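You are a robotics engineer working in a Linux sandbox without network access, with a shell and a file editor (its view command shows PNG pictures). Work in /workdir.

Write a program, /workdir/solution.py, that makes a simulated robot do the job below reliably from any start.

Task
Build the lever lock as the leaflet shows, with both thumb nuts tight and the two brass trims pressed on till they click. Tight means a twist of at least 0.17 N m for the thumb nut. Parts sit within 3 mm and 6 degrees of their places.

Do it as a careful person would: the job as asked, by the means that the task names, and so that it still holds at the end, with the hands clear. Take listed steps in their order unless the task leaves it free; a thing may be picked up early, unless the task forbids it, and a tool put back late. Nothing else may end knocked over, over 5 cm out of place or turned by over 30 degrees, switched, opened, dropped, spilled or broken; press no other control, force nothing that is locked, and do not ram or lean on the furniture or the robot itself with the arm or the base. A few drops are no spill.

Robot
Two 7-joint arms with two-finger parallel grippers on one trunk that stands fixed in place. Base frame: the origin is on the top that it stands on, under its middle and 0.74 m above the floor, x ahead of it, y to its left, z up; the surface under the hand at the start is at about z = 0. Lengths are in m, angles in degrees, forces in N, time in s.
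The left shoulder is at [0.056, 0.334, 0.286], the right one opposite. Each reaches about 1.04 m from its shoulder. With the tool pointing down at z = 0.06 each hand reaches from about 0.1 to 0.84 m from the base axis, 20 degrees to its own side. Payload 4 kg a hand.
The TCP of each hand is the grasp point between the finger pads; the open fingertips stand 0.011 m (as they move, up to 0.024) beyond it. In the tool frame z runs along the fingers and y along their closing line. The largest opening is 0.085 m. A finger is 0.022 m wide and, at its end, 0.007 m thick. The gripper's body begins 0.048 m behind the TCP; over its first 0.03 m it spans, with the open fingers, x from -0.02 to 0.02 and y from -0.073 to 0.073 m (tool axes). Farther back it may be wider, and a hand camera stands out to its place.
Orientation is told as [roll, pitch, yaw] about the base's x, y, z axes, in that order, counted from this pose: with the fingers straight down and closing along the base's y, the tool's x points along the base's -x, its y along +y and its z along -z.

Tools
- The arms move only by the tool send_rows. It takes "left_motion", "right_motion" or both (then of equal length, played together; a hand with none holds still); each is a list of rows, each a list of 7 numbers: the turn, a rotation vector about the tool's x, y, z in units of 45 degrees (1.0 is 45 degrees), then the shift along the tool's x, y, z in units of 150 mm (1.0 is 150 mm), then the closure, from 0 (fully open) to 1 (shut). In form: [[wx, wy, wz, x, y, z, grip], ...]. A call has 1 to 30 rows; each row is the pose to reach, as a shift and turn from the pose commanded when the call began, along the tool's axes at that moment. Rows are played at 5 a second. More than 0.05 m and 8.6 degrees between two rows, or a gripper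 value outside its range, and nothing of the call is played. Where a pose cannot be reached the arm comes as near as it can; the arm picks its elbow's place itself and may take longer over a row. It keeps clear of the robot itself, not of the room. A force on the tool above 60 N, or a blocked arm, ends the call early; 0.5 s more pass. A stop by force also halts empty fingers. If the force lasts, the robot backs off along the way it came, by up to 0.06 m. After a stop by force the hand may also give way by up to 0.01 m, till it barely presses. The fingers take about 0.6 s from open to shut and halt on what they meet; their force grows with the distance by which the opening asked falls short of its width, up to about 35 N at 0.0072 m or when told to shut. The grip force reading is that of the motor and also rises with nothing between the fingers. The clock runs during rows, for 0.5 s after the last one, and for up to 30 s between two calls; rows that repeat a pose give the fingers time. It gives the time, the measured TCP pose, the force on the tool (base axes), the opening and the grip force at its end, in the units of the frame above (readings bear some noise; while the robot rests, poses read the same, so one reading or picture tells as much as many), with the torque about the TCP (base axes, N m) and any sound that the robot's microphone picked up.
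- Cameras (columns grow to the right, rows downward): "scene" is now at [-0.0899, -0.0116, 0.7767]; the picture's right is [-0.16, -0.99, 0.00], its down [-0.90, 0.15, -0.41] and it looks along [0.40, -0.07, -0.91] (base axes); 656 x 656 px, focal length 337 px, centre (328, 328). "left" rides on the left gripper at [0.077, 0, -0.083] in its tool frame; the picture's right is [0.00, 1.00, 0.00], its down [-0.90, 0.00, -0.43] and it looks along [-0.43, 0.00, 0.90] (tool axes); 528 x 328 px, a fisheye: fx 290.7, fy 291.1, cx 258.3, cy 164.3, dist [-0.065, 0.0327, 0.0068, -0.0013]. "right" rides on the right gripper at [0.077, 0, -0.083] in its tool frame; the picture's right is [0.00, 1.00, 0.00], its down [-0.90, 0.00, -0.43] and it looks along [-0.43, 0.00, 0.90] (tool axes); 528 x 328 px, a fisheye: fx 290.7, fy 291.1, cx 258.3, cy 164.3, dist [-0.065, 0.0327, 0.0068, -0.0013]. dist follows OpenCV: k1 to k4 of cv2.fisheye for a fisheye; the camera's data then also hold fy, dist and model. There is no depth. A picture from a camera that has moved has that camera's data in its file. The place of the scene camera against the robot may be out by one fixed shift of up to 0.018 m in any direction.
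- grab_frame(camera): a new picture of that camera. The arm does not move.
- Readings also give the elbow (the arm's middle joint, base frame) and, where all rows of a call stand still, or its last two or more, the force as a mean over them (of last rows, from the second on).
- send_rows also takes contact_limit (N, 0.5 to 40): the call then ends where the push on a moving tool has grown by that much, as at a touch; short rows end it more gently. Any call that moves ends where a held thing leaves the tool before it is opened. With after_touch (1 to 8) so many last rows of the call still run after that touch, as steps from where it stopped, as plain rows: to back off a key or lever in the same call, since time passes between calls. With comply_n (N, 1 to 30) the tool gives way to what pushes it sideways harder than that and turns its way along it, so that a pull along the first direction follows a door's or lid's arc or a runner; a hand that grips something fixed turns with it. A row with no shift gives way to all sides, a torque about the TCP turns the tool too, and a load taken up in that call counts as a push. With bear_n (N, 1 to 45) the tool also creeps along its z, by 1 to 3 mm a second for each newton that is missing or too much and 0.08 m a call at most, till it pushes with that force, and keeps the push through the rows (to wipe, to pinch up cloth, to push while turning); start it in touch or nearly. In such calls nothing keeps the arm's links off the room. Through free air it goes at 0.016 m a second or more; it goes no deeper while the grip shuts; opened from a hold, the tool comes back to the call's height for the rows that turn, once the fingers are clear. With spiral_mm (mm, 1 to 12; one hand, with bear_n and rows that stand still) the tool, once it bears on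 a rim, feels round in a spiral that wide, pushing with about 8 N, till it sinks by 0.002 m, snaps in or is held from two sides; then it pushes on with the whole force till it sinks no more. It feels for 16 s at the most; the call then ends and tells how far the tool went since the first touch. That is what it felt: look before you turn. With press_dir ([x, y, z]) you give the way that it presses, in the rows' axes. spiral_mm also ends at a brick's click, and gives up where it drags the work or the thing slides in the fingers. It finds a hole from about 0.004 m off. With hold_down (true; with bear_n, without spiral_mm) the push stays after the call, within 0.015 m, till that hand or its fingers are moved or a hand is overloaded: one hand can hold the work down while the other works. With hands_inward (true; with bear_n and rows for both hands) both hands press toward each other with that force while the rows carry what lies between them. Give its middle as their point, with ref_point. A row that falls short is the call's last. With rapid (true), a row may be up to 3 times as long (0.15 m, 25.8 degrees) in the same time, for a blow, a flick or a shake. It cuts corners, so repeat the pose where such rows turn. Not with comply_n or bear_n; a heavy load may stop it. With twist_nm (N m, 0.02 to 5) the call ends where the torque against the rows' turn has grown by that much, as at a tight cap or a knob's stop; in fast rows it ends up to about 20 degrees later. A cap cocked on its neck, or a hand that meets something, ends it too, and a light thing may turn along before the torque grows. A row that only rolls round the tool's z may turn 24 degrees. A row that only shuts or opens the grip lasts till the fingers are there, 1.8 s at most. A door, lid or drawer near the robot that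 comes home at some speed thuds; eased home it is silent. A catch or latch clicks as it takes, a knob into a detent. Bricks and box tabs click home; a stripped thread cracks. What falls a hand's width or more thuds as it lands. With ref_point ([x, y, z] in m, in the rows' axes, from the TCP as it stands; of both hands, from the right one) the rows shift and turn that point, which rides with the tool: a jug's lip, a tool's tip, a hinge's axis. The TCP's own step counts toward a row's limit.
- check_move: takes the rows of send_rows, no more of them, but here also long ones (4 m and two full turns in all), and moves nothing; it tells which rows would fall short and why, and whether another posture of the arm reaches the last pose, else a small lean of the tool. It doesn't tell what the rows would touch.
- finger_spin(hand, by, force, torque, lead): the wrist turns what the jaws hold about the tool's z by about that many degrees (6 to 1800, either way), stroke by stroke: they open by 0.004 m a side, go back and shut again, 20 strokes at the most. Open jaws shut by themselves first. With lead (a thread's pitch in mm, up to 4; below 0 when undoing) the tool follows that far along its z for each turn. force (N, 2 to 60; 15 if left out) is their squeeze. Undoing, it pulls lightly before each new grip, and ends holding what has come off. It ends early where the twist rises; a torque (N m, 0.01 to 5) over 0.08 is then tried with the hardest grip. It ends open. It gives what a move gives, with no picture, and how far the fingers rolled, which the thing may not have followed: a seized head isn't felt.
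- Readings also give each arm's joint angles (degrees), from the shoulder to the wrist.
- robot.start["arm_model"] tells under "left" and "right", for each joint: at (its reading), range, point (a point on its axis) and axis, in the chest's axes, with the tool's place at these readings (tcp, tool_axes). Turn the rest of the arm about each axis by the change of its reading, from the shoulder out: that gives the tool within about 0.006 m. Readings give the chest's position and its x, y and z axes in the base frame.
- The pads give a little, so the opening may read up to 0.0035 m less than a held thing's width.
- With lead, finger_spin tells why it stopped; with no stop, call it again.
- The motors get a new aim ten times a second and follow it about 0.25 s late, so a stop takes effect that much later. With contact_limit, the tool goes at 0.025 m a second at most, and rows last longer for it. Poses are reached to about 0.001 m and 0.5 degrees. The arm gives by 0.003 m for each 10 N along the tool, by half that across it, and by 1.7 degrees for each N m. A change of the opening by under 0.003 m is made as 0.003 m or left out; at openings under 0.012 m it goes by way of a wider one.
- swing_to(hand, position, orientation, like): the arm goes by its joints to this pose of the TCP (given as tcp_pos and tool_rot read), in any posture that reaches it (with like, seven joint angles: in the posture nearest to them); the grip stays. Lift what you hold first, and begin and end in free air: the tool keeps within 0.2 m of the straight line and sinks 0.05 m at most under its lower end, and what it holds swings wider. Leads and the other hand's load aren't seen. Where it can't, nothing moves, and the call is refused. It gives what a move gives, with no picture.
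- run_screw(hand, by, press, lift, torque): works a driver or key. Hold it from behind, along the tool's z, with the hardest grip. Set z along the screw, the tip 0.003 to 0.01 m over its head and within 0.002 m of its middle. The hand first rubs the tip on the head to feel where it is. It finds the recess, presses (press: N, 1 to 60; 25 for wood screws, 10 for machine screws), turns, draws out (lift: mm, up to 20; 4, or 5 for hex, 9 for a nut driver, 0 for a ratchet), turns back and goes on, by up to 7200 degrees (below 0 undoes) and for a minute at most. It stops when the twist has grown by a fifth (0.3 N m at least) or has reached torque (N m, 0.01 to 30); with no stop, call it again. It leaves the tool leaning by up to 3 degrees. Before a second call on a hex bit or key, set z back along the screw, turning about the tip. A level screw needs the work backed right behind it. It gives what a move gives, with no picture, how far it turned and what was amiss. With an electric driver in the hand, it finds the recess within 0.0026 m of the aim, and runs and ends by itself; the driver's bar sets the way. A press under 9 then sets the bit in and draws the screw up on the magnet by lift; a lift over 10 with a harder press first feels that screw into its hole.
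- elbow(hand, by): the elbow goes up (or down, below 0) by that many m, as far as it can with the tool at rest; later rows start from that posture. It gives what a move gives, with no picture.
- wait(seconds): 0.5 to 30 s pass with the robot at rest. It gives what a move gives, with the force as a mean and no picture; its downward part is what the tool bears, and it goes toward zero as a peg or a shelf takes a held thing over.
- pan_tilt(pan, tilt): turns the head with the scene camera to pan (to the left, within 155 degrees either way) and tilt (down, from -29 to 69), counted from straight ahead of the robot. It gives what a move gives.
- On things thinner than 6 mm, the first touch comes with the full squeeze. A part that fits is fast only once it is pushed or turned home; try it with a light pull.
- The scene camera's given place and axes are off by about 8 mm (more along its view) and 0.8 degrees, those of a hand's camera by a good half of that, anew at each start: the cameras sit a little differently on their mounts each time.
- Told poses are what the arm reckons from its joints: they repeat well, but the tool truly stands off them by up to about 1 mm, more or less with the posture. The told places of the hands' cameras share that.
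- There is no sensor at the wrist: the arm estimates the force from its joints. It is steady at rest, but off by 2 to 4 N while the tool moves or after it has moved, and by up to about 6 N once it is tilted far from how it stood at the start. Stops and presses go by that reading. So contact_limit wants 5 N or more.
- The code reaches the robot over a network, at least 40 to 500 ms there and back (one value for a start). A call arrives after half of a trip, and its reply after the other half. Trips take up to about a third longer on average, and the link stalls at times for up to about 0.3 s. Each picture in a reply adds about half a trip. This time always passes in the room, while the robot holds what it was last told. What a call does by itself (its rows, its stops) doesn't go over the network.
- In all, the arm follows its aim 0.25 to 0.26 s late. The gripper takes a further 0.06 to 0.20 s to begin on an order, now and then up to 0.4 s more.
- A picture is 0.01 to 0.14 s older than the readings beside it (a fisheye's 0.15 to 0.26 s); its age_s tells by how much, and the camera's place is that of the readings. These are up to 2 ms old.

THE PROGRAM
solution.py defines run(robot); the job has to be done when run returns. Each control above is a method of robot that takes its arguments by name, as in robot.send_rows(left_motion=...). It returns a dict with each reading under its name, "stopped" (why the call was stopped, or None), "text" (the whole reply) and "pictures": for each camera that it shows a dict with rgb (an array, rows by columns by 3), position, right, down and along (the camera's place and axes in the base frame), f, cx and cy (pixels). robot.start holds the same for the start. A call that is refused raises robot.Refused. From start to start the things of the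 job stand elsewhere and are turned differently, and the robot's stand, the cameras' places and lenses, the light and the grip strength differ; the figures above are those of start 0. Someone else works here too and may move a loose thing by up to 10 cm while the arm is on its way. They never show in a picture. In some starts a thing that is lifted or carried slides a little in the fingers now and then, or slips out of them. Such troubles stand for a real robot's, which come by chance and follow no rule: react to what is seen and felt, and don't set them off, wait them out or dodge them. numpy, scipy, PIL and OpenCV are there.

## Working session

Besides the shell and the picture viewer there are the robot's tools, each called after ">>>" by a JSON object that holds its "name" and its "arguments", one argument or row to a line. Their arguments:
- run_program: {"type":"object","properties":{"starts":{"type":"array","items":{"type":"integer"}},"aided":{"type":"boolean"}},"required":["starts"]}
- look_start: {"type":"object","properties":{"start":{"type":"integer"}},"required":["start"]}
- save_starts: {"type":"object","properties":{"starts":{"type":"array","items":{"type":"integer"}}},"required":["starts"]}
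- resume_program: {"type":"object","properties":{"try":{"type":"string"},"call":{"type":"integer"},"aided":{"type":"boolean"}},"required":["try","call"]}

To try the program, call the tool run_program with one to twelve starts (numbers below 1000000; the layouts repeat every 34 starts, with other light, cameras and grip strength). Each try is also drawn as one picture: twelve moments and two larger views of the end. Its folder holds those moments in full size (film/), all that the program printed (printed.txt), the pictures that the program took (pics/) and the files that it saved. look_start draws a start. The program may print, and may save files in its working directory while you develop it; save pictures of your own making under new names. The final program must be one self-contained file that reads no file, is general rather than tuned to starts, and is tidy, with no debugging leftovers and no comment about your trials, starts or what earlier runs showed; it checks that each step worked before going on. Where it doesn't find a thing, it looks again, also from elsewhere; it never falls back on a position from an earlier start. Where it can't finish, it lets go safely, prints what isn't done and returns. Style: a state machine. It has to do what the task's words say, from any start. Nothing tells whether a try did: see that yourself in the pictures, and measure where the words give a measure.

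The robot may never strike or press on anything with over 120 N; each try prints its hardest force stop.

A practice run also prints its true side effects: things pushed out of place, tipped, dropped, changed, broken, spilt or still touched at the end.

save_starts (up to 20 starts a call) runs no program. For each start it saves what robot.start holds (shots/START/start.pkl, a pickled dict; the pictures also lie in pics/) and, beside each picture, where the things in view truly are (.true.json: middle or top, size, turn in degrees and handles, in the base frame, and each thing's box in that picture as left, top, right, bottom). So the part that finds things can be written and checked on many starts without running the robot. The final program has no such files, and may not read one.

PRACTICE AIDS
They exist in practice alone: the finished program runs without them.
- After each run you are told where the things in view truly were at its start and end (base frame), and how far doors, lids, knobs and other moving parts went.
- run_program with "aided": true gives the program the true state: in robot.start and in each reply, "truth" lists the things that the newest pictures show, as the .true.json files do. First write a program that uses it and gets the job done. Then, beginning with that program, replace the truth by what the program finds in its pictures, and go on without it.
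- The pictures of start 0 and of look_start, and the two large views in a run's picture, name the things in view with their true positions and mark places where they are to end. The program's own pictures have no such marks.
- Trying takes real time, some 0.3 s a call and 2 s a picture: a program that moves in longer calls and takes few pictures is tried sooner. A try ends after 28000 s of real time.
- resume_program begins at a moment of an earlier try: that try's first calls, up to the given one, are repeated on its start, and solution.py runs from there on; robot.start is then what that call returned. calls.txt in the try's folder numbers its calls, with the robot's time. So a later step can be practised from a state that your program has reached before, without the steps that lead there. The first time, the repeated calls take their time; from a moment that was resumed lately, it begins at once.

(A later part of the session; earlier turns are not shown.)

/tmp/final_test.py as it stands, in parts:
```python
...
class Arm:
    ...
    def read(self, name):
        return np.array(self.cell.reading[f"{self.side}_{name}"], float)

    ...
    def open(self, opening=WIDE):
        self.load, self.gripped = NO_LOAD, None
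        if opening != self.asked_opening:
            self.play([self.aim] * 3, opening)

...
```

```bash
cd /workdir && grep -v "~" runs/034_start441/log.txt | sed -n '/^339 /,/plan key barrel/p' | cut -c1-160 | head -50; cat src/50_limb.py
```

```text
339 617s identify [0.36 0.48 0.37 0.13 0.34]
339 617s examined 0.34 [399.16 14.43 29.67] [76.29 28.18 -17.61] 90.00 [75.96 90.04]
339 617s >> seek 10
339 617s >> choose 10
339 617s >> examine 10
346 636s identify [0.54 0.91]
346 636s examined 0.91 [636.78 58.22 12.67] [-2.79 -0.23 0.32] 0.33 [302.18 6.11]
346 636s >> choose 10
346 636s plan sleeve right 1.80 True 0.33 0.00 0.60 0.00 14.30 0.00
346 636s >> approach 10
351 646s close look 0.79 [0.16 -0.11 -0.00] [-0.00 0.00 -0.24] 2
351 646s >> grasp 10
354 652s down [0.06 -0.34 -0.59] 24.30 23.70
355 654s closed 14.80 14.30 [-0.90 1.30 1.40]
356 655s >> carry 10
366 668s >> align 10
367 668s held [0.85 0.60 0.57 0.60]
367 668s align 0.49 [-0.41 -0.55 -0.20] held [0.25 0.04 -0.07] [0.12 0.39 0.14]
367 668s >> insert 10
370 677s insert [-0.20 -0.15 0.16] [-0.60 1.70 6.50]
370 677s >> release 10
375 684s >> inspect 10
376 684s sits 1.44 [-0.26 0.30 0.32] [0.09 -0.14 0.00]
376 684s >> accept 10
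376 684s >> note_done 10
376 684s >> choose 11
376 684s plan sleeve left 1.35 True 5.00 5.00 0.83 0.53 14.30 0.00
376 684s >> approach 11
379 691s close look 0.69 [-0.54 -1.38 0.00] [-0.00 0.00 -8.61] 0
379 691s >> grasp 11
382 697s down [-0.05 0.12 0.04] 24.30 24.80
383 698s closed 15.30 14.30 [-3.80 0.90 1.00]
384 700s >> carry 11
397 716s >> align 11
398 716s held [0.63 0.31 0.36 0.37]
398 716s align 0.67 [-0.47 -0.72 -0.04] held [0.01 0.03 -0.09] [-0.05 0.62 -0.06]
398 716s >> insert 11
400 724s insert [0.40 -0.14 -1.99] [-3.10 2.30 0.50]
400 724s >> release 11
405 730s >> inspect 11
406 730s sits 1.24 [0.46 -0.68 0.28] [-0.69 0.01 -0.11]
406 730s >> accept 11
406 730s >> note_done 11
406 730s >> choose 12
406 730s plan key barrel right 1.89 True 5.00 5.00 0.57 1.32 17.80 0.00


# ----------------------------------------------------------------------------------------------
# The arms' kinematics, and routes that keep clear of the workplace and the robot
# ----------------------------------------------------------------------------------------------

class Trouble(Exception):
    """A step did not go as planned."""


class NoWay(Trouble):
    """No safe motion was found; nothing has been touched."""


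class Slipped(Trouble):
    """The part is no longer between the fingers."""


class Stuck(Exception):
    """The job cannot be finished."""


def tool_at(point, yaw, lean=0.0):
    """A tool pose that points down; a positive lean tips the wrist toward the hand's camera."""
    return planar(*point, yaw) @ turn(y=-lean) @ DOWN


def between(start, end, share):
    pose = start @ turn(*rotation_vector(inverse(start) @ end) * share)
    pose[:3, 3] = start[:3, 3] + (end[:3, 3] - start[:3, 3]) * share
    return pose


def zyz(rotation, flipped=False):
    """Three angles about z, y and z again; `flipped` picks the set whose middle angle is negative."""
    r, sign = rotation, -1 if flipped else 1
    return np.degrees([np.arctan2(sign * r[1, 2], sign * r[0, 2]), sign * np.arccos(np.clip(r[2, 2], -1, 1)),
                       np.arctan2(sign * r[2, 1], -sign * r[2, 0])])


class Limb:
    """One arm's joints, from the model that the robot tells."""

    def __init__(self, model, chest):
        self.points, self.axes = (np.array(model["point"]) + chest) * 1000, unit(np.array(model["axis"]))
        self.at, self.limit = np.array(model["at"]), np.array(model["range"])[:, 1]
        self.tool = shift(*(np.array(model["tcp"]) + chest) * 1000)
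        self.tool[:3, :3] = Rotation.from_matrix(np.array(model["tool_axes"]).T).as_matrix()
        sign = -np.sign(self.axes[0, 2])
        self.signs = np.array([-sign, 1, sign, 1, sign, 1, sign])
        self.shoulder = np.r_[self.points[0, :2], self.points[1, 2]]
        self.upper = abs((self.points[3] - self.points[1]) @ self.axes[2])
        self.fore = abs((self.points[5] - self.points[3]) @ self.axes[4])
        self.hand = abs((self.tool[:3, 3] - self.points[5]) @ self.axes[6])

    def frames(self, joints):
        """Each joint's point and axis, and the tool's pose."""
        motion, points, axes = np.eye(4), [], []
        for point, axis, angle in zip(self.points, self.axes, joints - self.at):
            points.append(apply(motion, point))
            axes.append(motion[:3, :3] @ axis)
            step = turn(*axis * angle)
            step[:3, 3] = point - step[:3, :3] @ point
            motion = motion @ step
        return np.array(points), np.array(axes), motion @ self.tool

    def bearing(self, point):
        return float(np.degrees(np.arctan2(*(point[:2] - self.shoulder[:2])[::-1])))

    def bend(self, tool):
        """The elbow's angle for this tool pose; 0 or 180 where it is out of reach."""
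        span = length(tool[:3, 3] - self.hand * tool[:3, 2] - self.shoulder)
        cosine = (span ** 2 - self.upper ** 2 - self.fore ** 2) / (2 * self.upper * self.fore)
        return float(np.degrees(np.arccos(np.clip(cosine, -1, 1))))

    def sketch(self, tool, swivel=0.0):
        """Rough joint angles for the pose, with the elbow swung aside by `swivel` from straight up."""
        bend = self.bend(tool)
        way = unit(tool[:3, 3] - self.hand * tool[:3, 2] - self.shoulder)
        up = turn(*way * swivel)[:3, :3] @ unit(UP - way * way[2])
        rise = np.arctan2(self.fore * np.sin(np.radians(bend)), self.upper + self.fore * np.cos(np.radians(bend)))
        z, y = np.cos(rise) * way + np.sin(rise) * up, np.cross(up, way)
        upper = np.c_[np.cross(y, z), y, z]
        shoulder = min(zyz(upper), zyz(upper, flipped=True), key=lambda angles: abs(angles[2]))
        wrist = zyz((upper @ turn(y=bend)[:3, :3]).T @ (tool @ turn(z=180))[:3, :3])
        return np.r_[shoulder, bend, wrist] * self.signs

    def solve(self, joints, tool):
        """The joint angles next to the given ones that reach the pose."""
        for _ in range(3):
            points, axes, now = self.frames(joints)
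            slopes = np.r_[np.radians(np.cross(axes, now[:3, 3] - points)).T, 5 * axes.T]
            error = np.r_[tool[:3, 3] - now[:3, 3], 5 * rotation_vector(tool @ inverse(now))]
            joints = joints + slopes.T @ np.linalg.solve(slopes @ slopes.T + 0.01 * np.eye(6), error)
        return joints

    def easy(self, joints, care=1.0):
        """Whether the posture keeps away from the joints' ends and from a straight elbow or wrist, by this much care."""
        within = np.all(np.abs(joints) <= self.limit - 1 - care * np.array([9, 4, 9, 1.5, 9, 4, 11]))
        return bool(within and joints[3] >= 10 + 12 * care and joints[5] >= 10 + 4 * care)

    def within(self, joints):
        return self.easy(joints, 0)


# Balls (x, y, z, radius) round the hand, in the tool's axes; the last five stand for the wide open fingers.
HAND_BALLS = np.array([(0, 0, -260, 48), (0, 0, -210, 45), (0, 0, -160, 43), (0, 0, -115, 42),
                       (58, 22, -155, 30), (58, -22, -155, 30), (80, 0, -100, 22), (-42, 0, -102, 26),
                       (0, 50, -75, 26), (0, -50, -75, 26), (0, 48, -15, 30), (0, -48, -15, 30), (0, 0, 0, 26)])
TRAVEL_HEIGHT, CARRY_HEIGHT = 110, 30
LEAFLET_FOOT, LEAFLET_SLOPE, LEAFLET_TOP, WALL = 234, np.radians(30), 262, 440


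def hand_balls(tool, load=NO_LOAD):
    balls = np.r_[HAND_BALLS, load]
    return np.c_[apply(tool, balls[:, :3]), balls[:, 3]]


def arm_balls(limb, joints, load=NO_LOAD):
    """Balls round the upper arm (the first seven), the forearm (the next five), the hand and its load."""
    points, _, tool = limb.frames(joints)
    return np.r_[np.c_[np.linspace(points[1], points[3], 7), np.full(7, 58)],
                 np.c_[np.linspace(points[3], points[5], 6)[1:], np.full(5, 54)], hand_balls(tool, load)]


def ball_gap(first, second):
    return float((cdist(first[:, :3], second[:, :3]) - first[:, 3:] - second[:, 3]).min())


def raised(tool, load=NO_LOAD, height=TRAVEL_HEIGHT + 4):
    """The pose straight above this one from which hand and load pass over all that lies on the bench."""
    balls = hand_balls(tool, load)
    return shift(z=max(0.0, height - (balls[:, 2] - balls[:, 3]).min())) @ tool


def corner(*gaps):
    """The distance from a corner, given the distances from its faces."""
    return length(np.maximum(np.stack(gaps, -1), 0)) + np.minimum(np.max(gaps, 0), 0)


class Room:
    """What stands round the case (wall, leaflets, the neighbours' kits) and the robot's fixed parts."""

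    def __init__(self, case, limbs):
        self.back = inverse(case)
        self.posts = [((0, 0), 24, 900), ((0, 0), 49, 45), ((0, 0), 36, 100), *((limb.shoulder[:2], 50, 335) for limb in limbs)]

    def workplace(self, points):
        """Each point's distance from the workplace's fixed things."""
        x, y, z = np.moveaxis(apply(self.back, points), -1, 0)
        before = (LEAFLET_FOOT - y) * np.cos(LEAFLET_SLOPE) + z * np.sin(LEAFLET_SLOPE)
        beside = np.min([np.abs(x - 2) - 218, 425 - x, x + 620], 0)
        leaflets = corner(np.maximum(before, z - LEAFLET_TOP), beside)
        return np.min([WALL - y, leaflets, corner(410 - x, z - 50), corner(x + 560, z - 130)], 0)

    def robot(self, points):
        """Each point's distance from the arms' feet and from the trunk with its plate and leaning mast."""
        x, y, z = np.moveaxis(points, -1, 0)
        plate = corner(np.abs(x + 19) - 92, np.abs(y) - 27, np.abs(z - 100) - 7)
        mast = corner(np.hypot(x + 0.28 * (z - 106), y) - 22, 100 - z)
        return np.min([plate, mast, *(corner(length(points[..., :2] - place) - radius, z - top)
                                      for place, radius, top in self.posts)], 0)

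    def clearance(self, points):
        """The least distance of these points from the room and the robot's fixed parts as they rise."""
        points = points + np.array([0, 50, 100])[:, None, None] * UP
        return min(self.workplace(points).min(), self.robot(points).min() - 3)

    def aloft(self, tool, load):
        """The pose, this one or straight above it, from which the hand can swing off clear of the workplace."""
        for pose in (shift(z=z) @ tool for z in range(0, 201, 20)):
            balls = hand_balls(pose, load)
            if (self.workplace(balls[:, :3]) - balls[:, 3]).min() > 12:
                return pose
        return tool

    def in_sight(self, eye, points, balls):
        """Which points are hidden from the eye neither by the room nor by the robot."""
        rays = np.linspace(points, eye, 30)[1:-5]
        gaps = [self.robot(rays), self.workplace(rays), *(length(rays - ball[:3]) - ball[3] for ball in balls)]
        return np.min(gaps, (0, 1)) > 0

    def gap(self, balls):
        """An arm's least distance from the room, the robot's fixed parts and itself."""
        centres, radii = balls[:, :3], balls[:, 3]
        return min((self.workplace(centres) - radii).min(), (self.robot(centres[3:]) - radii[3:]).min(),
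                   ball_gap(balls[:5], balls[12:]))

    def stance(self, limb, tools, roomy=False):
        """Postures along the tool poses, taken one after the other; None if there are no easy, clear ones.

        If `roomy`, there must be space to spare, even for wide open fingers."""
        gap, balls = (20, slice(None)) if roomy else (4, slice(-5))
        for swivel in 0, 12, -12, 25, -25, 40, -40:
            if not all(limb.easy(limb.sketch(tool, swivel)) for tool in (tools[-1], tools[0])):
                continue
            path = [limb.solve(limb.sketch(tools[0], swivel), tools[0])]
            for start, end in zip(tools, tools[1:]):
                path += [limb.solve(path[-1], between(start, end, 0.5))]
                path += [limb.solve(path[-1], end)]
            if all(limb.easy(joints) and self.gap(arm_balls(limb, joints)[balls]) >= gap for joints in path):
                return path
        return None

    def route(self, limb, start, goal, load=NO_LOAD, other=None, effort=2500):
        """Postures to swing through from start to goal, and the balls swept; None if there is no way."""
        def gap(joints):
            balls = arm_balls(limb, joints, load)
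            return min(self.gap(balls), np.inf if other is None else ball_gap(balls, other) - 20,
                       (balls[:, 2] - balls[:, 3]).min() - TRAVEL_HEIGHT + 20)

        def leg(a, b):
            return np.linspace(a, b, int(np.abs(b - a).max() / 5) + 3)

        def clear(a, b, least=10):
            return all(gap(joints) >= min(least, *(ends + length(joints - [start, goal]) / 4)) for joints in leg(a, b)[::-1])

        ends = np.array([gap(start), gap(goal)]) - 2
        plain = (way for way in self._detours(limb, start, goal, (200, 340, 480)) if all(clear(*ab, 15) for ab in zip(way, way[1:])))
        way = next(plain, None) or self._explore(limb, start, goal, clear, effort)
        if way is None:
            return None
        return ([joints for ab in zip(way, way[1:]) for joints in self._hops(limb, *ab)],
                np.concatenate([arm_balls(limb, joints, load) for ab in zip(way, way[1:]) for joints in leg(*ab)]))

    @staticmethod
    def _explore(limb, start, goal, clear, effort):
        """A way of clear legs, found by growing a tree of postures from each end; None if the trees do not meet."""
        random, trees = np.random.default_rng(), ([[start]], [[goal]])
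        for count in range(effort):
            point = limb.shoulder + apply(turn(z=random.uniform(0, 360)), random.uniform((80, 0, -130), (480, 0, 280)))
            aim = limb.sketch(tool_at(point, *random.uniform((0, -30), (360, 30))), random.uniform(-50, 50))
            branch = min(trees[count % 2], key=lambda branch: length(branch[-1] - aim))
            step = branch[-1] + (aim - branch[-1]) * min(1, random.uniform(15, 90) / length(aim - branch[-1]))
            if limb.within(step) and clear(branch[-1], step):
                trees[count % 2].append([*branch, step])
                rest = min(trees[1 - count % 2], key=lambda branch: length(branch[-1] - step))
                if clear(rest[-1], step):
                    left, way = [*branch, step, *rest[::-1]][::-1 if count % 2 else 1], [start]
                    while len(left) > 1:
                        left = left[next((k for k in range(len(left) - 1, 1, -1) if clear(left[0], left[k])), 1):]
                        way.append(left[0])
                    return way
        return None

    def skim(self, limb, start, goal, load, points, relief):
        """Postures a short way apart that take these points of hand and load just over the relief, from above the
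        start to above the goal, and the balls swept; None if there is no such way."""
        def gap(joints):
            return min(self.gap(arm_balls(limb, joints, load)[:-len(load) - 5]),
                       8 + self.clearance(apply(limb.frames(joints)[2], points[::9])))

        ends = [gap(joints) - 2 for joints in (start, goal)]
        steepest = max(180 - tilt_of(limb.frames(joints)[2]) for joints in (start, goal)) + 12
        for way in self._detours(limb, start, goal, (90,)):
            legs = [np.linspace(a, b, 4 * int(self._stride(limb, a, b) / 45 + 1) + 1)[1:] for a, b in zip(way, way[1:])]
            path = np.concatenate([[start], *legs])
            tools = np.array([limb.frames(joints)[2] for joints in path])
            if max(180 - tilt_of(tool) for tool in tools) > steepest:
                continue
            swept = points @ tools[:, :3, :3].transpose(0, 2, 1) + tools[:, None, :3, 3]
            heights = tools[:, 2, 3] + np.maximum(CARRY_HEIGHT - swept[..., 2].min(1), 10 - relief.headroom(swept, 12))
            stops = [limb.solve(path[k], shift(z=heights[max(k - 4, 0):k + 5].max() - tools[k, 2, 3]) @ tools[k])
                     for k in range(0, len(path), 4)]
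            if all(limb.within(joints) and gap(joints) >= min(15, *np.add(ends, length(joints - [stops[0], stops[-1]]) / 3))
                   for joints in stops):
                return stops, np.concatenate([arm_balls(limb, joints, load) for joints in stops])
        return None

    @staticmethod
    def _stride(limb, start, goal):
        """About how many mm the hand and its load travel in a swing."""
        tools = [limb.frames(joints)[2] for joints in np.linspace(start, goal, 5)]
        return sum(apart(a, b) @ (1, 1.3) for a, b in zip(tools, tools[1:]))

    @staticmethod
    def tucked(limb, joints, radius, height):
        """The posture with the hand upright at this radius and height, facing the way that these joints do."""
        bearing = np.radians(limb.bearing(limb.frames(joints)[0][5]))
        point = [*limb.shoulder[:2] + radius * np.array([np.cos(bearing), np.sin(bearing)]), height]
        return np.r_[limb.sketch(tool_at(point, 0))[:6], joints[6]]

    def _detours(self, limb, start, goal, heights):
        """Sequences of postures from start to goal, the shortest first."""
        ways = [[start, goal]]
        radii = [length(limb.frames(joints)[0][5, :2] - limb.shoulder[:2]) for joints in (start, goal)]
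        for radius, height in itertools.product((None, 420, 300, 220, 170, 130), heights):
            a, b = (self.tucked(limb, joints, radius or min(own, 620), height) for joints, own in zip((start, goal), radii))
            ways += [start, (a + b) / 2, goal], [start, a, goal], [start, b, goal], [start, a, b, goal]
        return sorted((way for way in ways if all(map(limb.within, way[1:-1]))),
                      key=lambda way: np.abs(np.diff(way, axis=0)).max(1).sum())

    def _hops(self, limb, start, goal):
        """Splits a swing until the tool keeps near the straight line in each part."""
        middle = (start + goal) / 2
        a, b, c = (limb.frames(joints)[2][:3, 3] for joints in (start, middle, goal))
        if length(b - (a + c) / 2) < 120 and b[2] > min(a[2], c[2]) - 25:
            return [goal]
        return self._hops(limb, start, middle) + self._hops(limb, middle, goal)
```

```bash
cd /workdir && cat > dev/t_exam.py <<'E'
import glob,re,numpy as np
CASES=[(293,-110),(193,90),(243,340),(293,289),(293,390),(410,-7)]
rows=[]
for d in sorted(glob.glob('/workdir/runs/02[7-9]_*')+glob.glob('/workdir/runs/03[0-9]_*')):
    try: L=[l for l in open(d+'/log.txt').read().split('\n') if len(l.split())>2]
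    except: continue
    c=[l for l in L if l.split()[2]=='case']
    if not c: continue
    v=list(map(float,re.findall(r'-?\d+\.\d+',c[-1]))); cx,cy,yaw=v[0],v[1],v[3]
    step=0
    for i,l in enumerate(L):
        w=l.split()
        if w[2]=='>>' and len(w)>4: step=int(w[4])
        if w[2]=='examined':
            v=list(map(float,re.findall(r'-?\d+\.\d+',l)))
            dx,dy=v[1]-cx,v[2]-cy
            if abs(yaw)>45: dx,dy=dy,dx
            inc=abs(dx)<95 and abs(dy)<73
            res='?'
            for m in L[i+1:]:
                u=m.split()
                if u[2]=='examined': res='again'; break
                if u[2]=='>>' and u[3] in('accept',): res='accept'; break
                if u[2]=='>>' and u[3] in('seek',): res='miss'; break
                if u[2]=='>>' and u[3] in('carry','gauge','screw'): res='HELD'; break
                if u[2]=='TROUBLE' and u[3]=='grasp': res='nograsp '+' '.join(u[6:8]); break
            rows.append((v[0],d[-12:],step,inc,np.hypot(v[4],v[5]),v[7],res))
for r in sorted(rows):
    if 0.45<=r[0]<0.68: print('%.2f %s step %2d %s moved %3.0f tilt %3.0f %s'%(r[0],r[1],r[2],'IN ' if r[3] else 'out',r[4],r[5],r[6]))
print(len(rows))
E
python dev/t_exam.py; grep -h " press " runs/029*/log.txt runs/03[134]*/log.txt | grep -v ">>" | awk '{print $4}' | sort | uniq -c; for d in runs/029* runs/03[134]*; do n=$(grep -c " press set()" $d/log.txt 2>/dev/null); [ "$n" != "0" ] && echo $d $n; done
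```

```text
0.45 028_start219 step  3 IN  moved 124 tilt 136 miss
0.45 030_start308 step  7 out moved  12 tilt   0 miss
0.46 028_start219 step  3 IN  moved  83 tilt  88 nograsp did not
0.46 028_start219 step  3 IN  moved 181 tilt  90 nograsp did not
0.46 030_start311 step  7 out moved  21 tilt   1 nograsp did not
0.46 030_start311 step  7 out moved  31 tilt   0 HELD
0.47 027_start194 step  2 out moved   1 tilt   0 HELD
0.47 027_start194 step 10 IN  moved 100 tilt  90 miss
0.47 028_start219 step  3 IN  moved   5 tilt  54 nograsp did not
0.47 030_start308 step  0 out moved  95 tilt  60 miss
0.47 030_start315 step  3 IN  moved  13 tilt 165 miss
0.48 027_start192 step  4 IN  moved   9 tilt 109 again
0.49 030_start308 step  0 IN  moved  90 tilt  22 miss
0.50 027_start191 step 13 out moved   4 tilt  20 nograsp met something
0.50 030_start308 step  0 out moved 263 tilt   3 miss
0.50 030_start308 step  7 IN  moved  10 tilt  13 HELD
0.50 030_start315 step  3 IN  moved  26 tilt 165 miss
0.50 034_start441 step 10 IN  moved 169 tilt  90 again
0.51 030_start308 step  7 out moved   0 tilt   1 HELD
0.51 030_start311 step  7 out moved   0 tilt   0 HELD
0.52 027_start189 step  7 out moved  23 tilt   0 HELD
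0.52 027_start194 step 10 IN  moved  41 tilt  90 nograsp did not
0.52 028_start219 step  3 out moved  21 tilt 109 miss
0.52 030_start315 step  3 IN  moved  16 tilt 165 miss
0.52 034_start441 step 10 IN  moved  88 tilt  90 miss
0.53 027_start174 step 18 IN  moved   0 tilt   0 nograsp did not
0.53 030_start306 step  6 IN  moved  18 tilt  26 again
0.53 034_start441 step 10 IN  moved  54 tilt  89 nograsp did not
0.55 027_start174 step 18 IN  moved   0 tilt   0 nograsp did not
0.55 027_start194 step 10 IN  moved  57 tilt  90 HELD
0.56 027_start190 step  2 out moved 117 tilt   0 HELD
0.56 028_start237 step  2 out moved   7 tilt   0 HELD
0.56 030_start319 step  2 out moved   1 tilt   0 HELD
0.57 030_start306 step  6 IN  moved   0 tilt  24 again
0.58 031_start349 step  0 out moved  63 tilt   0 HELD
0.59 028_start219 step  3 IN  moved 345 tilt 150 miss
0.59 030_start311 step  7 out moved   1 tilt   0 nograsp did not
0.60 033_start399 step  3 out moved  15 tilt 180 HELD
0.60 034_start438 step 11 out moved   7 tilt  32 HELD
0.61 027_start189 step  7 out moved   1 tilt   0 HELD
0.61 030_start306 step  6 IN  moved   0 tilt  27 again
0.62 027_start174 step 18 IN  moved 107 tilt  83 HELD
0.62 027_start192 step  4 IN  moved  12 tilt  17 nograsp did not
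0.62 027_start196 step  0 out moved   1 tilt   0 HELD
0.62 030_start308 step  0 out moved   8 tilt   3 HELD
0.63 027_start181 step  0 out moved   1 tilt   0 HELD
0.63 030_start316 step  2 out moved   1 tilt   1 HELD
0.63 031_start348 step  7 out moved  18 tilt   0 HELD
0.64 027_start193 step  3 IN  moved   1 tilt  91 again
0.64 027_start193 step  3 IN  moved   1 tilt  90 again
0.64 029_start284 step 15 out moved  15 tilt  90 HELD
0.64 031_start348 step  7 out moved   1 tilt   1 HELD
0.65 029_start284 step 15 out moved   7 tilt  89 HELD
0.65 029_start284 step 15 out moved  42 tilt 157 HELD
0.65 031_start348 step  7 out moved   0 tilt   0 HELD
0.65 031_start348 step  7 out moved   0 tilt   0 HELD
0.65 031_start348 step  7 out moved  12 tilt 180 HELD
0.65 034_start435 step  1 out moved  12 tilt   8 HELD
0.66 027_start189 step  3 out moved  18 tilt   2 HELD
0.66 027_start189 step  7 out moved  25 tilt 160 HELD
0.66 027_start189 step 11 IN  moved   0 tilt   2 HELD
0.66 027_start193 step  3 IN  moved  12 tilt  90 again
0.66 027_start194 step 14 IN  moved   2 tilt   9 HELD
0.66 030_start306 step  6 IN  moved   0 tilt  26 ?
0.66 030_start311 step  7 out moved   0 tilt   0 HELD
0.67 027_start174 step 18 IN  moved  95 tilt 103 nograsp did not
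0.67 031_start348 step  7 out moved   2 tilt   0 HELD
0.67 031_start348 step  7 out moved   4 tilt 179 HELD
308
     12 set()
     67 {'snap'}
runs/029_start284 2
runs/029_start289 1
runs/031_start342 2
runs/031_start356 1
runs/033_start377 1
runs/034_start423 5
```

```bash
cd /workdir && for d in runs/029_start28[49] runs/031_start34[2] runs/031_start356 runs/033_start377 runs/034_start423; do echo $d; grep -v "!!" $d/log.txt | sed -n '/plan oval trim/,/plan key /p' | grep " press \| insert \| sits \|plan " | grep -v ">>" | cut -c1-130; done; grep -v "!!" runs/034_start423/log.txt | sed -n '/plan oval trim/,/plan round/p' | grep "push\|press" | cut -c1-100
```

```text
runs/029_start284
643 1401s plan oval trim right 3.38 True 0.00 0.00 0.28 0.10 34 0.00
670 1453s insert [-0.09 0.42 1.40] [-2.60 -1.00 0.90]
676 1460s sits 1.47 [-0.50 0.02 -0.19] [-0.01 -0.00 -0.70]
687 1481s press {'snap'} [-9.40 -9.30 37.10] [-0.12 -0.12 0.91] 0.00
689 1484s plan round trim right 0.90 True 0.00 0.00 0.84 0.06 33 0.00
712 1514s insert [0.35 0.40 2.08] [-2.00 -1.30 2.10]
718 1520s sits 1.61 [-0.13 0.22 0.29] [-0.15 0.15 -0.37]
736 1550s press set() [-0.40 -1.90 1.20] [0.83 -0.10 2.81] 0.00
756 1586s press set() [-13.80 14.40 56.30] [1.93 0.30 2.11] 0.00
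769 1611s press {'snap'} [-8.30 -6.70 28.30] [0.03 0.40 1.31] 0.00
771 1614s plan key left 0.29 True 0.00 0.00 0.19 0.10 4.80 0.00
runs/029_start289
542 1227s plan oval trim right 5.93 False 5.00 5.00 3.88 1.46 24 0.00
547 1249s plan oval trim right 6.27 False 10.00 10.00 4.17 1.50 24 0.00
569 1300s insert [-0.58 0.05 -0.00] [0.20 -0.10 1.70]
573 1305s plan oval trim left 7.00 True 10.00 10.00 1.14 1.66 34 0.00
599 1348s insert [1.22 -0.47 1.16] [-0.10 -1.70 -2.10]
605 1354s sits 1.53 [1.06 -0.38 -0.07] [-0.10 0.12 3.18]
614 1371s press {'snap'} [-5.50 -1.90 31.50] [0.31 -0.28 0.06] 10.00
616 1374s plan round trim left 3.04 True 5.00 5.00 0.43 1.21 33 0.00
637 1405s insert [0.25 -0.27 2.46] [-0.40 -0.70 -0.70]
643 1412s sits 1.24 [0.36 -0.32 0.49] [-0.02 -0.09 -0.08]
656 1436s press set() [-9.40 -0.60 55.00] [-0.48 1.05 0.74] 5.00
667 1462s press {'snap'} [-6.10 3.40 36.90] [0.71 0.31 0.24] 5.00
669 1465s plan key left 1.44 True 5.00 5.00 0.45 0.99 4.80 0.00
runs/031_start342
569 1407s plan oval trim left 14.41 True 36.00 36.00 3.01 6.30 34 0.00
590 1444s insert [1.09 0.09 1.23] [-1.40 -2.90 0.80]
596 1452s sits 1.58 [1.79 0.01 0.37] [0.15 -0.35 0.40]
608 1479s press {'snap'} [0.00 -11.00 21.10] [-0.07 0.04 -0.46] 5.00
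610 1483s plan round trim left 5.15 True 15.00 15.00 1.26 1.79 33 0.00
637 1529s insert [0.52 0.01 2.04] [-0.50 -0.90 -1.70]
643 1536s sits 1.09 [0.17 -0.14 0.06] [0.14 -0.03 0.08]
650 1546s sits 1.58 [0.44 -0.96 0.52] [-0.21 0.12 0.34]
650 1546s sits 1.56 [-0.35 -0.69 0.65] [-0.14 0.61 -0.18]
668 1586s press set() [-4.80 -21.00 44.90] [-1.35 1.54 1.11] 0.00
681 1614s press set() [1.70 0.70 2.50] [3.14 4.85 0.74] 5.00
692 1637s press {'snap'} [-2.90 -0.70 30.10] [-0.09 -0.22 0.08] 15.00
694 1640s plan key left 3.28 True 15.00 15.00 1.30 1.98 4.80 0.00
runs/031_start356
565 1284s plan oval trim left 2.28 False 5.00 5.00 0.54 1.15 24 0.00
589 1319s insert [-0.05 -0.16 0.00] [0.10 1.00 2.60]
593 1324s plan oval trim right 6.65 True 5.00 5.00 1.13 1.92 34 0.00
617 1365s insert [0.22 -0.11 1.89] [1.40 -1.20 0.50]
623 1371s sits 1.49 [0.35 -0.25 0.06] [-0.11 0.03 2.37]
637 1395s press {'snap'} [-1.10 -15.10 32.40] [0.25 -0.28 1.24] 5.00
639 1398s plan round trim left 5.14 True 15.00 15.00 1.26 1.78 33 0.00
665 1438s insert [0.16 -0.45 1.48] [0.10 1.80 2.60]
671 1444s sits 1.01 [0.04 -0.15 0.13] [0.10 0.03 -0.10]
678 1452s sits 1.05 [0.11 -0.58 0.10] [0.13 -0.01 0.04]
678 1452s sits 1.62 [-0.34 -0.65 0.72] [-0.03 0.40 -0.10]
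696 1485s press set() [-5.10 -20.30 44.10] [0.84 0.95 2.91] 0.00
711 1512s press {'snap'} [-1.50 -14.20 35.60] [1.58 0.91 1.24] 5.00
713 1515s plan key left 3.27 True 15.00 15.00 1.30 1.97 4.80 0.00
runs/033_start377
556 1329s plan oval trim left 6.76 True 10.00 10.00 0.90 1.66 34 0.00
575 1360s insert [0.77 -0.01 1.54] [0.40 -1.70 0.80]
581 1367s sits 1.55 [1.10 -0.18 0.44] [-0.07 -0.08 2.55]
589 1383s press {'snap'} [0.50 -1.90 12.80] [0.18 -0.13 0.46] 10.00
591 1386s plan round trim left 3.04 True 5.00 5.00 0.43 1.21 33 0.00
616 1427s insert [0.34 0.04 2.52] [1.40 -0.70 -0.20]
622 1434s sits 1.22 [0.41 -0.08 0.52] [0.02 -0.09 -0.28]
634 1461s press set() [-7.80 -2.00 54.80] [-0.53 1.30 1.14] 5.00
644 1486s press {'snap'} [-2.80 0.40 29.70] [0.77 -0.14 0.04] 5.00
646 1489s plan key left 1.46 True 5.00 5.00 0.47 0.99 4.80 0.00
runs/034_start423
696 1704s plan oval trim left 15.67 True 36.00 36.00 4.88 5.68 34 0.00
716 1752s insert [0.35 -0.39 1.75] [-0.40 1.50 -1.10]
722 1760s sits 1.64 [-0.49 -0.70 0.47] [-0.08 0.18 1.29]
735 1788s press set() [-4.00 7.90 52.90] [0.23 -0.20 1.91] 0.00
748 1816s press set() [-2.20 6.60 53.90] [0.43 -0.70 2.01] 0.00
761 1852s press set() [-1.10 -0.40 -1.20] [0.73 -0.40 3.21] 0.00
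774 1880s press set() [-3.40 7.80 53.80] [0.13 -1.50 1.61] 0.00
782 1899s press {'snap'} [-2.10 2.40 15.30] [-0.07 -0.00 0.21] 0.00
784 1902s plan round trim left 0.19 True 0.00 0.00 0.16 0.02 33 0.00
812 1947s insert [0.28 -0.45 2.27] [-1.60 1.50 -1.00]
818 1956s sits 1.56 [0.09 -0.16 -0.07] [0.02 -0.51 0.23]
831 1982s press set() [-6.30 9.70 52.40] [-0.39 -0.98 1.81] 0.00
843 2012s press {'snap'} [-3.90 -5.00 29.20] [0.21 0.12 0.21] 0.00
845 2016s plan key right 0.68 True 0.00 0.00 0.09 0.58 4.80 0.00
722 1760s >> press 16
727 1774s ~push 0.00 [-1.10 0.60 -0.60] [0.53 -0.40 2.21] 12.70
728 1776s ~push 3.00 [-1.90 2.00 8.60] [0.43 -0.10 2.01] 12.70
729 1778s ~push 6.00 [-2.10 3.10 17.40] [0.43 -0.10 2.01] 12.70
730 1780s ~push 9.00 [-2.60 4.30 26.30] [0.43 -0.10 2.01] 12.70
731 1781s ~push 12.00 [-3.10 5.70 35.20] [0.33 -0.10 1.91] 13.20
732 1783s ~push 15.00 [-3.50 6.80 44.10] [0.33 -0.20 1.91] 13.20
733 1785s ~push 16.20 [-3.90 7.00 47.10] [0.23 -0.20 1.91] 13.20
734 1786s ~push 17.40 [-4.00 7.40 50.10] [0.23 -0.20 1.91] 13.70
735 1788s press set() [-4.00 7.90 52.90] [0.23 -0.20 1.91] 0.00
737 1792s >> press 16
741 1803s ~push 0.00 [-0.80 0.60 -2.40] [-0.17 -0.10 2.31] 12.70
742 1805s ~push 3.00 [0.00 0.50 6.80] [-0.07 -0.40 2.21] 12.70
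743 1807s ~push 6.00 [-0.80 1.40 15.70] [0.03 -0.40 2.21] 12.70
744 1809s ~push 9.00 [-1.20 2.70 24.60] [0.13 -0.50 2.11] 12.70
745 1811s ~push 12.00 [-1.50 3.70 33.40] [0.23 -0.50 2.11] 13.20
746 1813s ~push 15.00 [-2.20 5.00 42.00] [0.33 -0.60 2.11] 13.70
747 1815s ~push 18.00 [0.20 6.90 51.10] [0.33 -0.60 2.11] 13.70
748 1816s press set() [-2.20 6.60 53.90] [0.43 -0.70 2.01] 0.00
750 1820s >> press 16
754 1838s ~push 0.00 [-0.30 1.60 0.60] [-0.07 -0.50 2.21] 12.70
755 1840s ~push 3.00 [-0.90 2.60 8.50] [-0.07 -0.40 2.21] 12.70
756 1842s ~push 6.00 [-0.80 2.70 16.80] [0.03 -0.30 2.21] 12.70
757 1844s ~push 9.00 [-1.10 3.80 25.90] [0.13 -0.40 2.11] 13.20
758 1846s ~push 12.00 [-1.30 5.00 34.60] [0.13 -0.40 2.11] 13.20
759 1848s ~push 15.00 [-1.60 6.40 43.40] [0.33 -0.40 2.11] 13.70
760 1850s ~push 18.00 [-1.80 7.30 52.30] [0.43 -0.60 2.01] 13.90
761 1852s press set() [-1.10 -0.40 -1.20] [0.73 -0.40 3.21] 0.00
763 1854s >> press 16
767 1866s ~push 0.00 [-0.90 1.10 0.30] [0.03 -0.50 2.21] 12.70
768 1868s ~push 3.00 [-1.80 2.70 8.60] [0.03 -0.60 2.21] 12.70
769 1870s ~push 6.00 [-2.30 3.90 17.50] [0.03 -0.60 2.21] 13.20
770 1872s ~push 9.00 [-2.50 3.50 26.00] [0.03 -0.60 2.11] 13.20
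771 1874s ~push 12.00 [-3.00 4.70 34.70] [0.03 -0.70 2.11] 13.70
772 1877s ~push 15.00 [-2.40 7.00 42.40] [0.13 -1.30 1.71] 11.50
773 1879s ~push 18.00 [-3.50 7.30 51.20] [0.13 -1.40 1.71] 11.50
774 1880s press set() [-3.40 7.80 53.80] [0.13 -1.50 1.61] 0.00
776 1884s >> press 16
780 1895s ~push 0.00 [-1.00 0.90 0.30] [0.23 0.20 1.51] 12.70
781 1897s ~push 3.00 [-1.60 2.10 8.40] [0.23 -0.00 1.31] 12.70
782 1899s press {'snap'} [-2.10 2.40 15.30] [-0.07 -0.00 0.21] 0.00
```

```bash
cd /workdir && for d in runs/03[134]*; do [ -f $d/log.txt ] && grep -v "!!" $d/log.txt | awk -v d=$(basename $d) '/plan (oval|round) trim/{k=$4} / ~push /{gsub(/[\[\]]/,""); s=s" "$10} / press /&&!/>>/{gsub(/[\[\]]/,""); print d,k,$4,"F",$7,"z:",s,"->",$10; s=""}'; done | cut -c1-150
```

```text
031_start340 oval {'snap'} F 35.20 z:  1.11 1.01 1.01 0.91 0.81 0.71 -> -0.39
031_start340 round {'snap'} F 25.10 z:  1.91 1.71 1.61 1.51 1.21 -> -0.29
031_start342 oval {'snap'} F 21.10 z:  0.74 0.64 0.64 0.54 0.44 0.34 -> -0.46
031_start342 round set() F 44.90 z:  1.71 1.61 1.51 1.51 1.51 1.51 1.41 1.41 1.41 1.31 1.31 1.31 -> 1.11
031_start342 round set() F 2.50 z:  1.44 1.34 1.24 1.14 1.14 0.64 -0.16 -> 0.74
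031_start342 round {'snap'} F 30.10 z:  1.48 1.38 1.18 1.08 -> 0.08
031_start344 oval {'snap'} F 31.10 z:  1.61 1.51 1.41 1.41 1.31 -> 0.21
031_start344 round {'snap'} F 27.80 z:  1.71 1.61 1.51 1.41 1.21 -> 0.51
031_start349 oval {'snap'} F 32.90 z:  1.91 1.81 1.81 1.71 1.61 1.51 -> 0.51
031_start349 round {'snap'} F 35.90 z:  2.01 2.01 1.91 1.91 1.61 1.51 1.51 -> -0.29
031_start350 oval {'snap'} F 31.10 z:  2.51 2.41 2.31 2.31 2.21 -> 1.11
031_start350 round {'snap'} F 33.20 z:  2.51 2.41 2.31 2.31 2.21 2.11 -> 1.11
031_start353 oval {'snap'} F 29.30 z:  2.11 2.01 1.91 1.91 1.91 -> 0.91
031_start353 round {'snap'} F 17.30 z:  1.91 1.71 1.61 -> 0.71
031_start354 oval {'snap'} F 31.60 z:  1.61 1.51 1.51 1.41 1.41 1.31 1.31 1.21 -> 0.51
031_start354 round {'snap'} F 33.30 z:  1.61 1.51 1.41 1.31 -> 0.11
031_start356 oval {'snap'} F 32.40 z:  2.64 2.64 2.54 2.54 2.44 2.34 2.34 2.24 2.14 -> 1.24
031_start356 round set() F 44.10 z:  3.21 3.11 3.21 3.11 3.11 3.11 3.01 3.01 3.01 3.01 2.91 2.91 -> 2.91
031_start356 round {'snap'} F 35.60 z:  2.54 2.44 2.34 2.24 2.14 2.14 2.04 2.04 1.94 -> 1.24
031_start358 oval {'snap'} F 29.50 z:  1.31 1.21 1.21 1.11 -> 0.21
031_start358 round {'snap'} F 23.20 z:  1.31 1.11 1.01 -> 0.11
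033_start377 oval {'snap'} F 12.80 z:  1.86 1.66 -> 0.46
033_start377 round set() F 54.80 z:  2.14 2.04 1.74 1.74 1.64 1.24 1.14 -> 1.14
033_start377 round {'snap'} F 29.70 z:  2.14 2.14 1.84 1.74 -> 0.04
033_start379 oval {'snap'} F 21.50 z:  1.61 1.51 1.41 1.41 1.31 1.31 -> 0.41
033_start379 round {'snap'} F 31.80 z:  1.81 1.71 1.61 1.51 -> 0.41
033_start393 oval {'snap'} F 25.50 z:  1.46 1.26 1.06 -> 0.06
033_start393 round {'snap'} F 38.60 z:  2.04 1.84 1.74 1.54 1.14 -> -0.76
033_start394 oval {'snap'} F 30.60 z:  1.41 1.31 1.21 1.21 1.11 -> 0.11
033_start394 round {'snap'} F 13.80 z:  2.11 2.01 1.91 -> 0.31
033_start399 oval {'snap'} F 31.10 z:  1.61 1.51 1.41 1.31 -> 0.41
033_start399 round {'snap'} F 32.80 z:  2.41 2.31 2.21 2.01 2.01 -> -0.19
033_start400 oval {'snap'} F 34.90 z:  1.36 1.16 0.96 0.86 -> -0.04
033_start400 round {'snap'} F 26.00 z:  1.34 1.24 1.04 -> 0.14
034_start423 oval set() F 52.90 z:  2.21 2.01 2.01 2.01 1.91 1.91 1.91 1.91 -> 1.91
034_start423 oval set() F 53.90 z:  2.31 2.21 2.21 2.11 2.11 2.11 2.11 -> 2.01
034_start423 oval set() F -1.20 z:  2.21 2.21 2.21 2.11 2.11 2.11 2.01 -> 3.21
034_start423 oval set() F 53.80 z:  2.21 2.21 2.21 2.11 2.11 1.71 1.71 -> 1.61
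034_start423 oval {'snap'} F 15.30 z:  1.51 1.31 -> 0.21
034_start423 round set() F 52.40 z:  2.31 2.21 2.21 2.21 2.11 2.11 2.01 1.81 -> 1.81
034_start423 round {'snap'} F 29.20 z:  2.31 1.41 1.41 1.31 1.21 -> 0.21
034_start430 oval {'snap'} F 35.20 z:  1.34 1.34 1.24 1.14 1.14 1.04 1.04 0.94 0.94 0.54 -> 0.04
034_start430 round {'snap'} F 27.20 z:  1.41 1.31 1.31 1.21 1.21 1.11 1.31 -> 0.11
034_start431 oval {'snap'} F 23.10 z:  1.51 1.41 1.31 1.21 -> 0.31
034_start431 round {'snap'} F 41.10 z:  1.31 1.41 1.41 1.31 1.31 1.21 1.21 1.01 -> 0.31
034_start435 oval {'snap'} F 28.90 z:  1.71 1.61 1.51 1.41 -> 0.31
034_start435 round {'snap'} F 28.70 z:  1.71 1.61 1.51 1.51 1.41 1.31 -> 0.31
034_start437 oval {'snap'} F 16.10 z:  1.76 1.56 -> 0.36
034_start437 round {'snap'} F 24.50 z:  1.64 1.44 1.44 -> 0.24
034_start438 oval {'snap'} F 27.40 z:  1.61 1.41 1.31 -> 0.71
034_start438 round {'snap'} F 35.60 z:  2.41 2.31 2.21 1.91 1.71 -> 0.41
034_start439 oval {'snap'} F 23.30 z:  1.94 1.84 1.84 1.84 1.74 1.74 1.64 -> 0.04
034_start439 round {'snap'} F 34.50 z:  1.91 1.91 1.81 1.81 1.71 1.71 1.71 1.61 -> 0.61
034_start440 oval {'snap'} F 23.60 z:  1.41 1.31 1.21 1.11 -> 0.21
034_start440 round {'snap'} F 38.90 z:  1.41 1.41 1.31 1.31 1.21 1.11 1.01 -> 0.31
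034_start441 oval {'snap'} F 37.40 z:  1.61 1.61 1.51 1.41 1.41 1.31 -> 0.21
034_start441 round {'snap'} F 31.20 z:  2.21 1.61 1.51 1.41 1.31 1.21 -> 0.41
```

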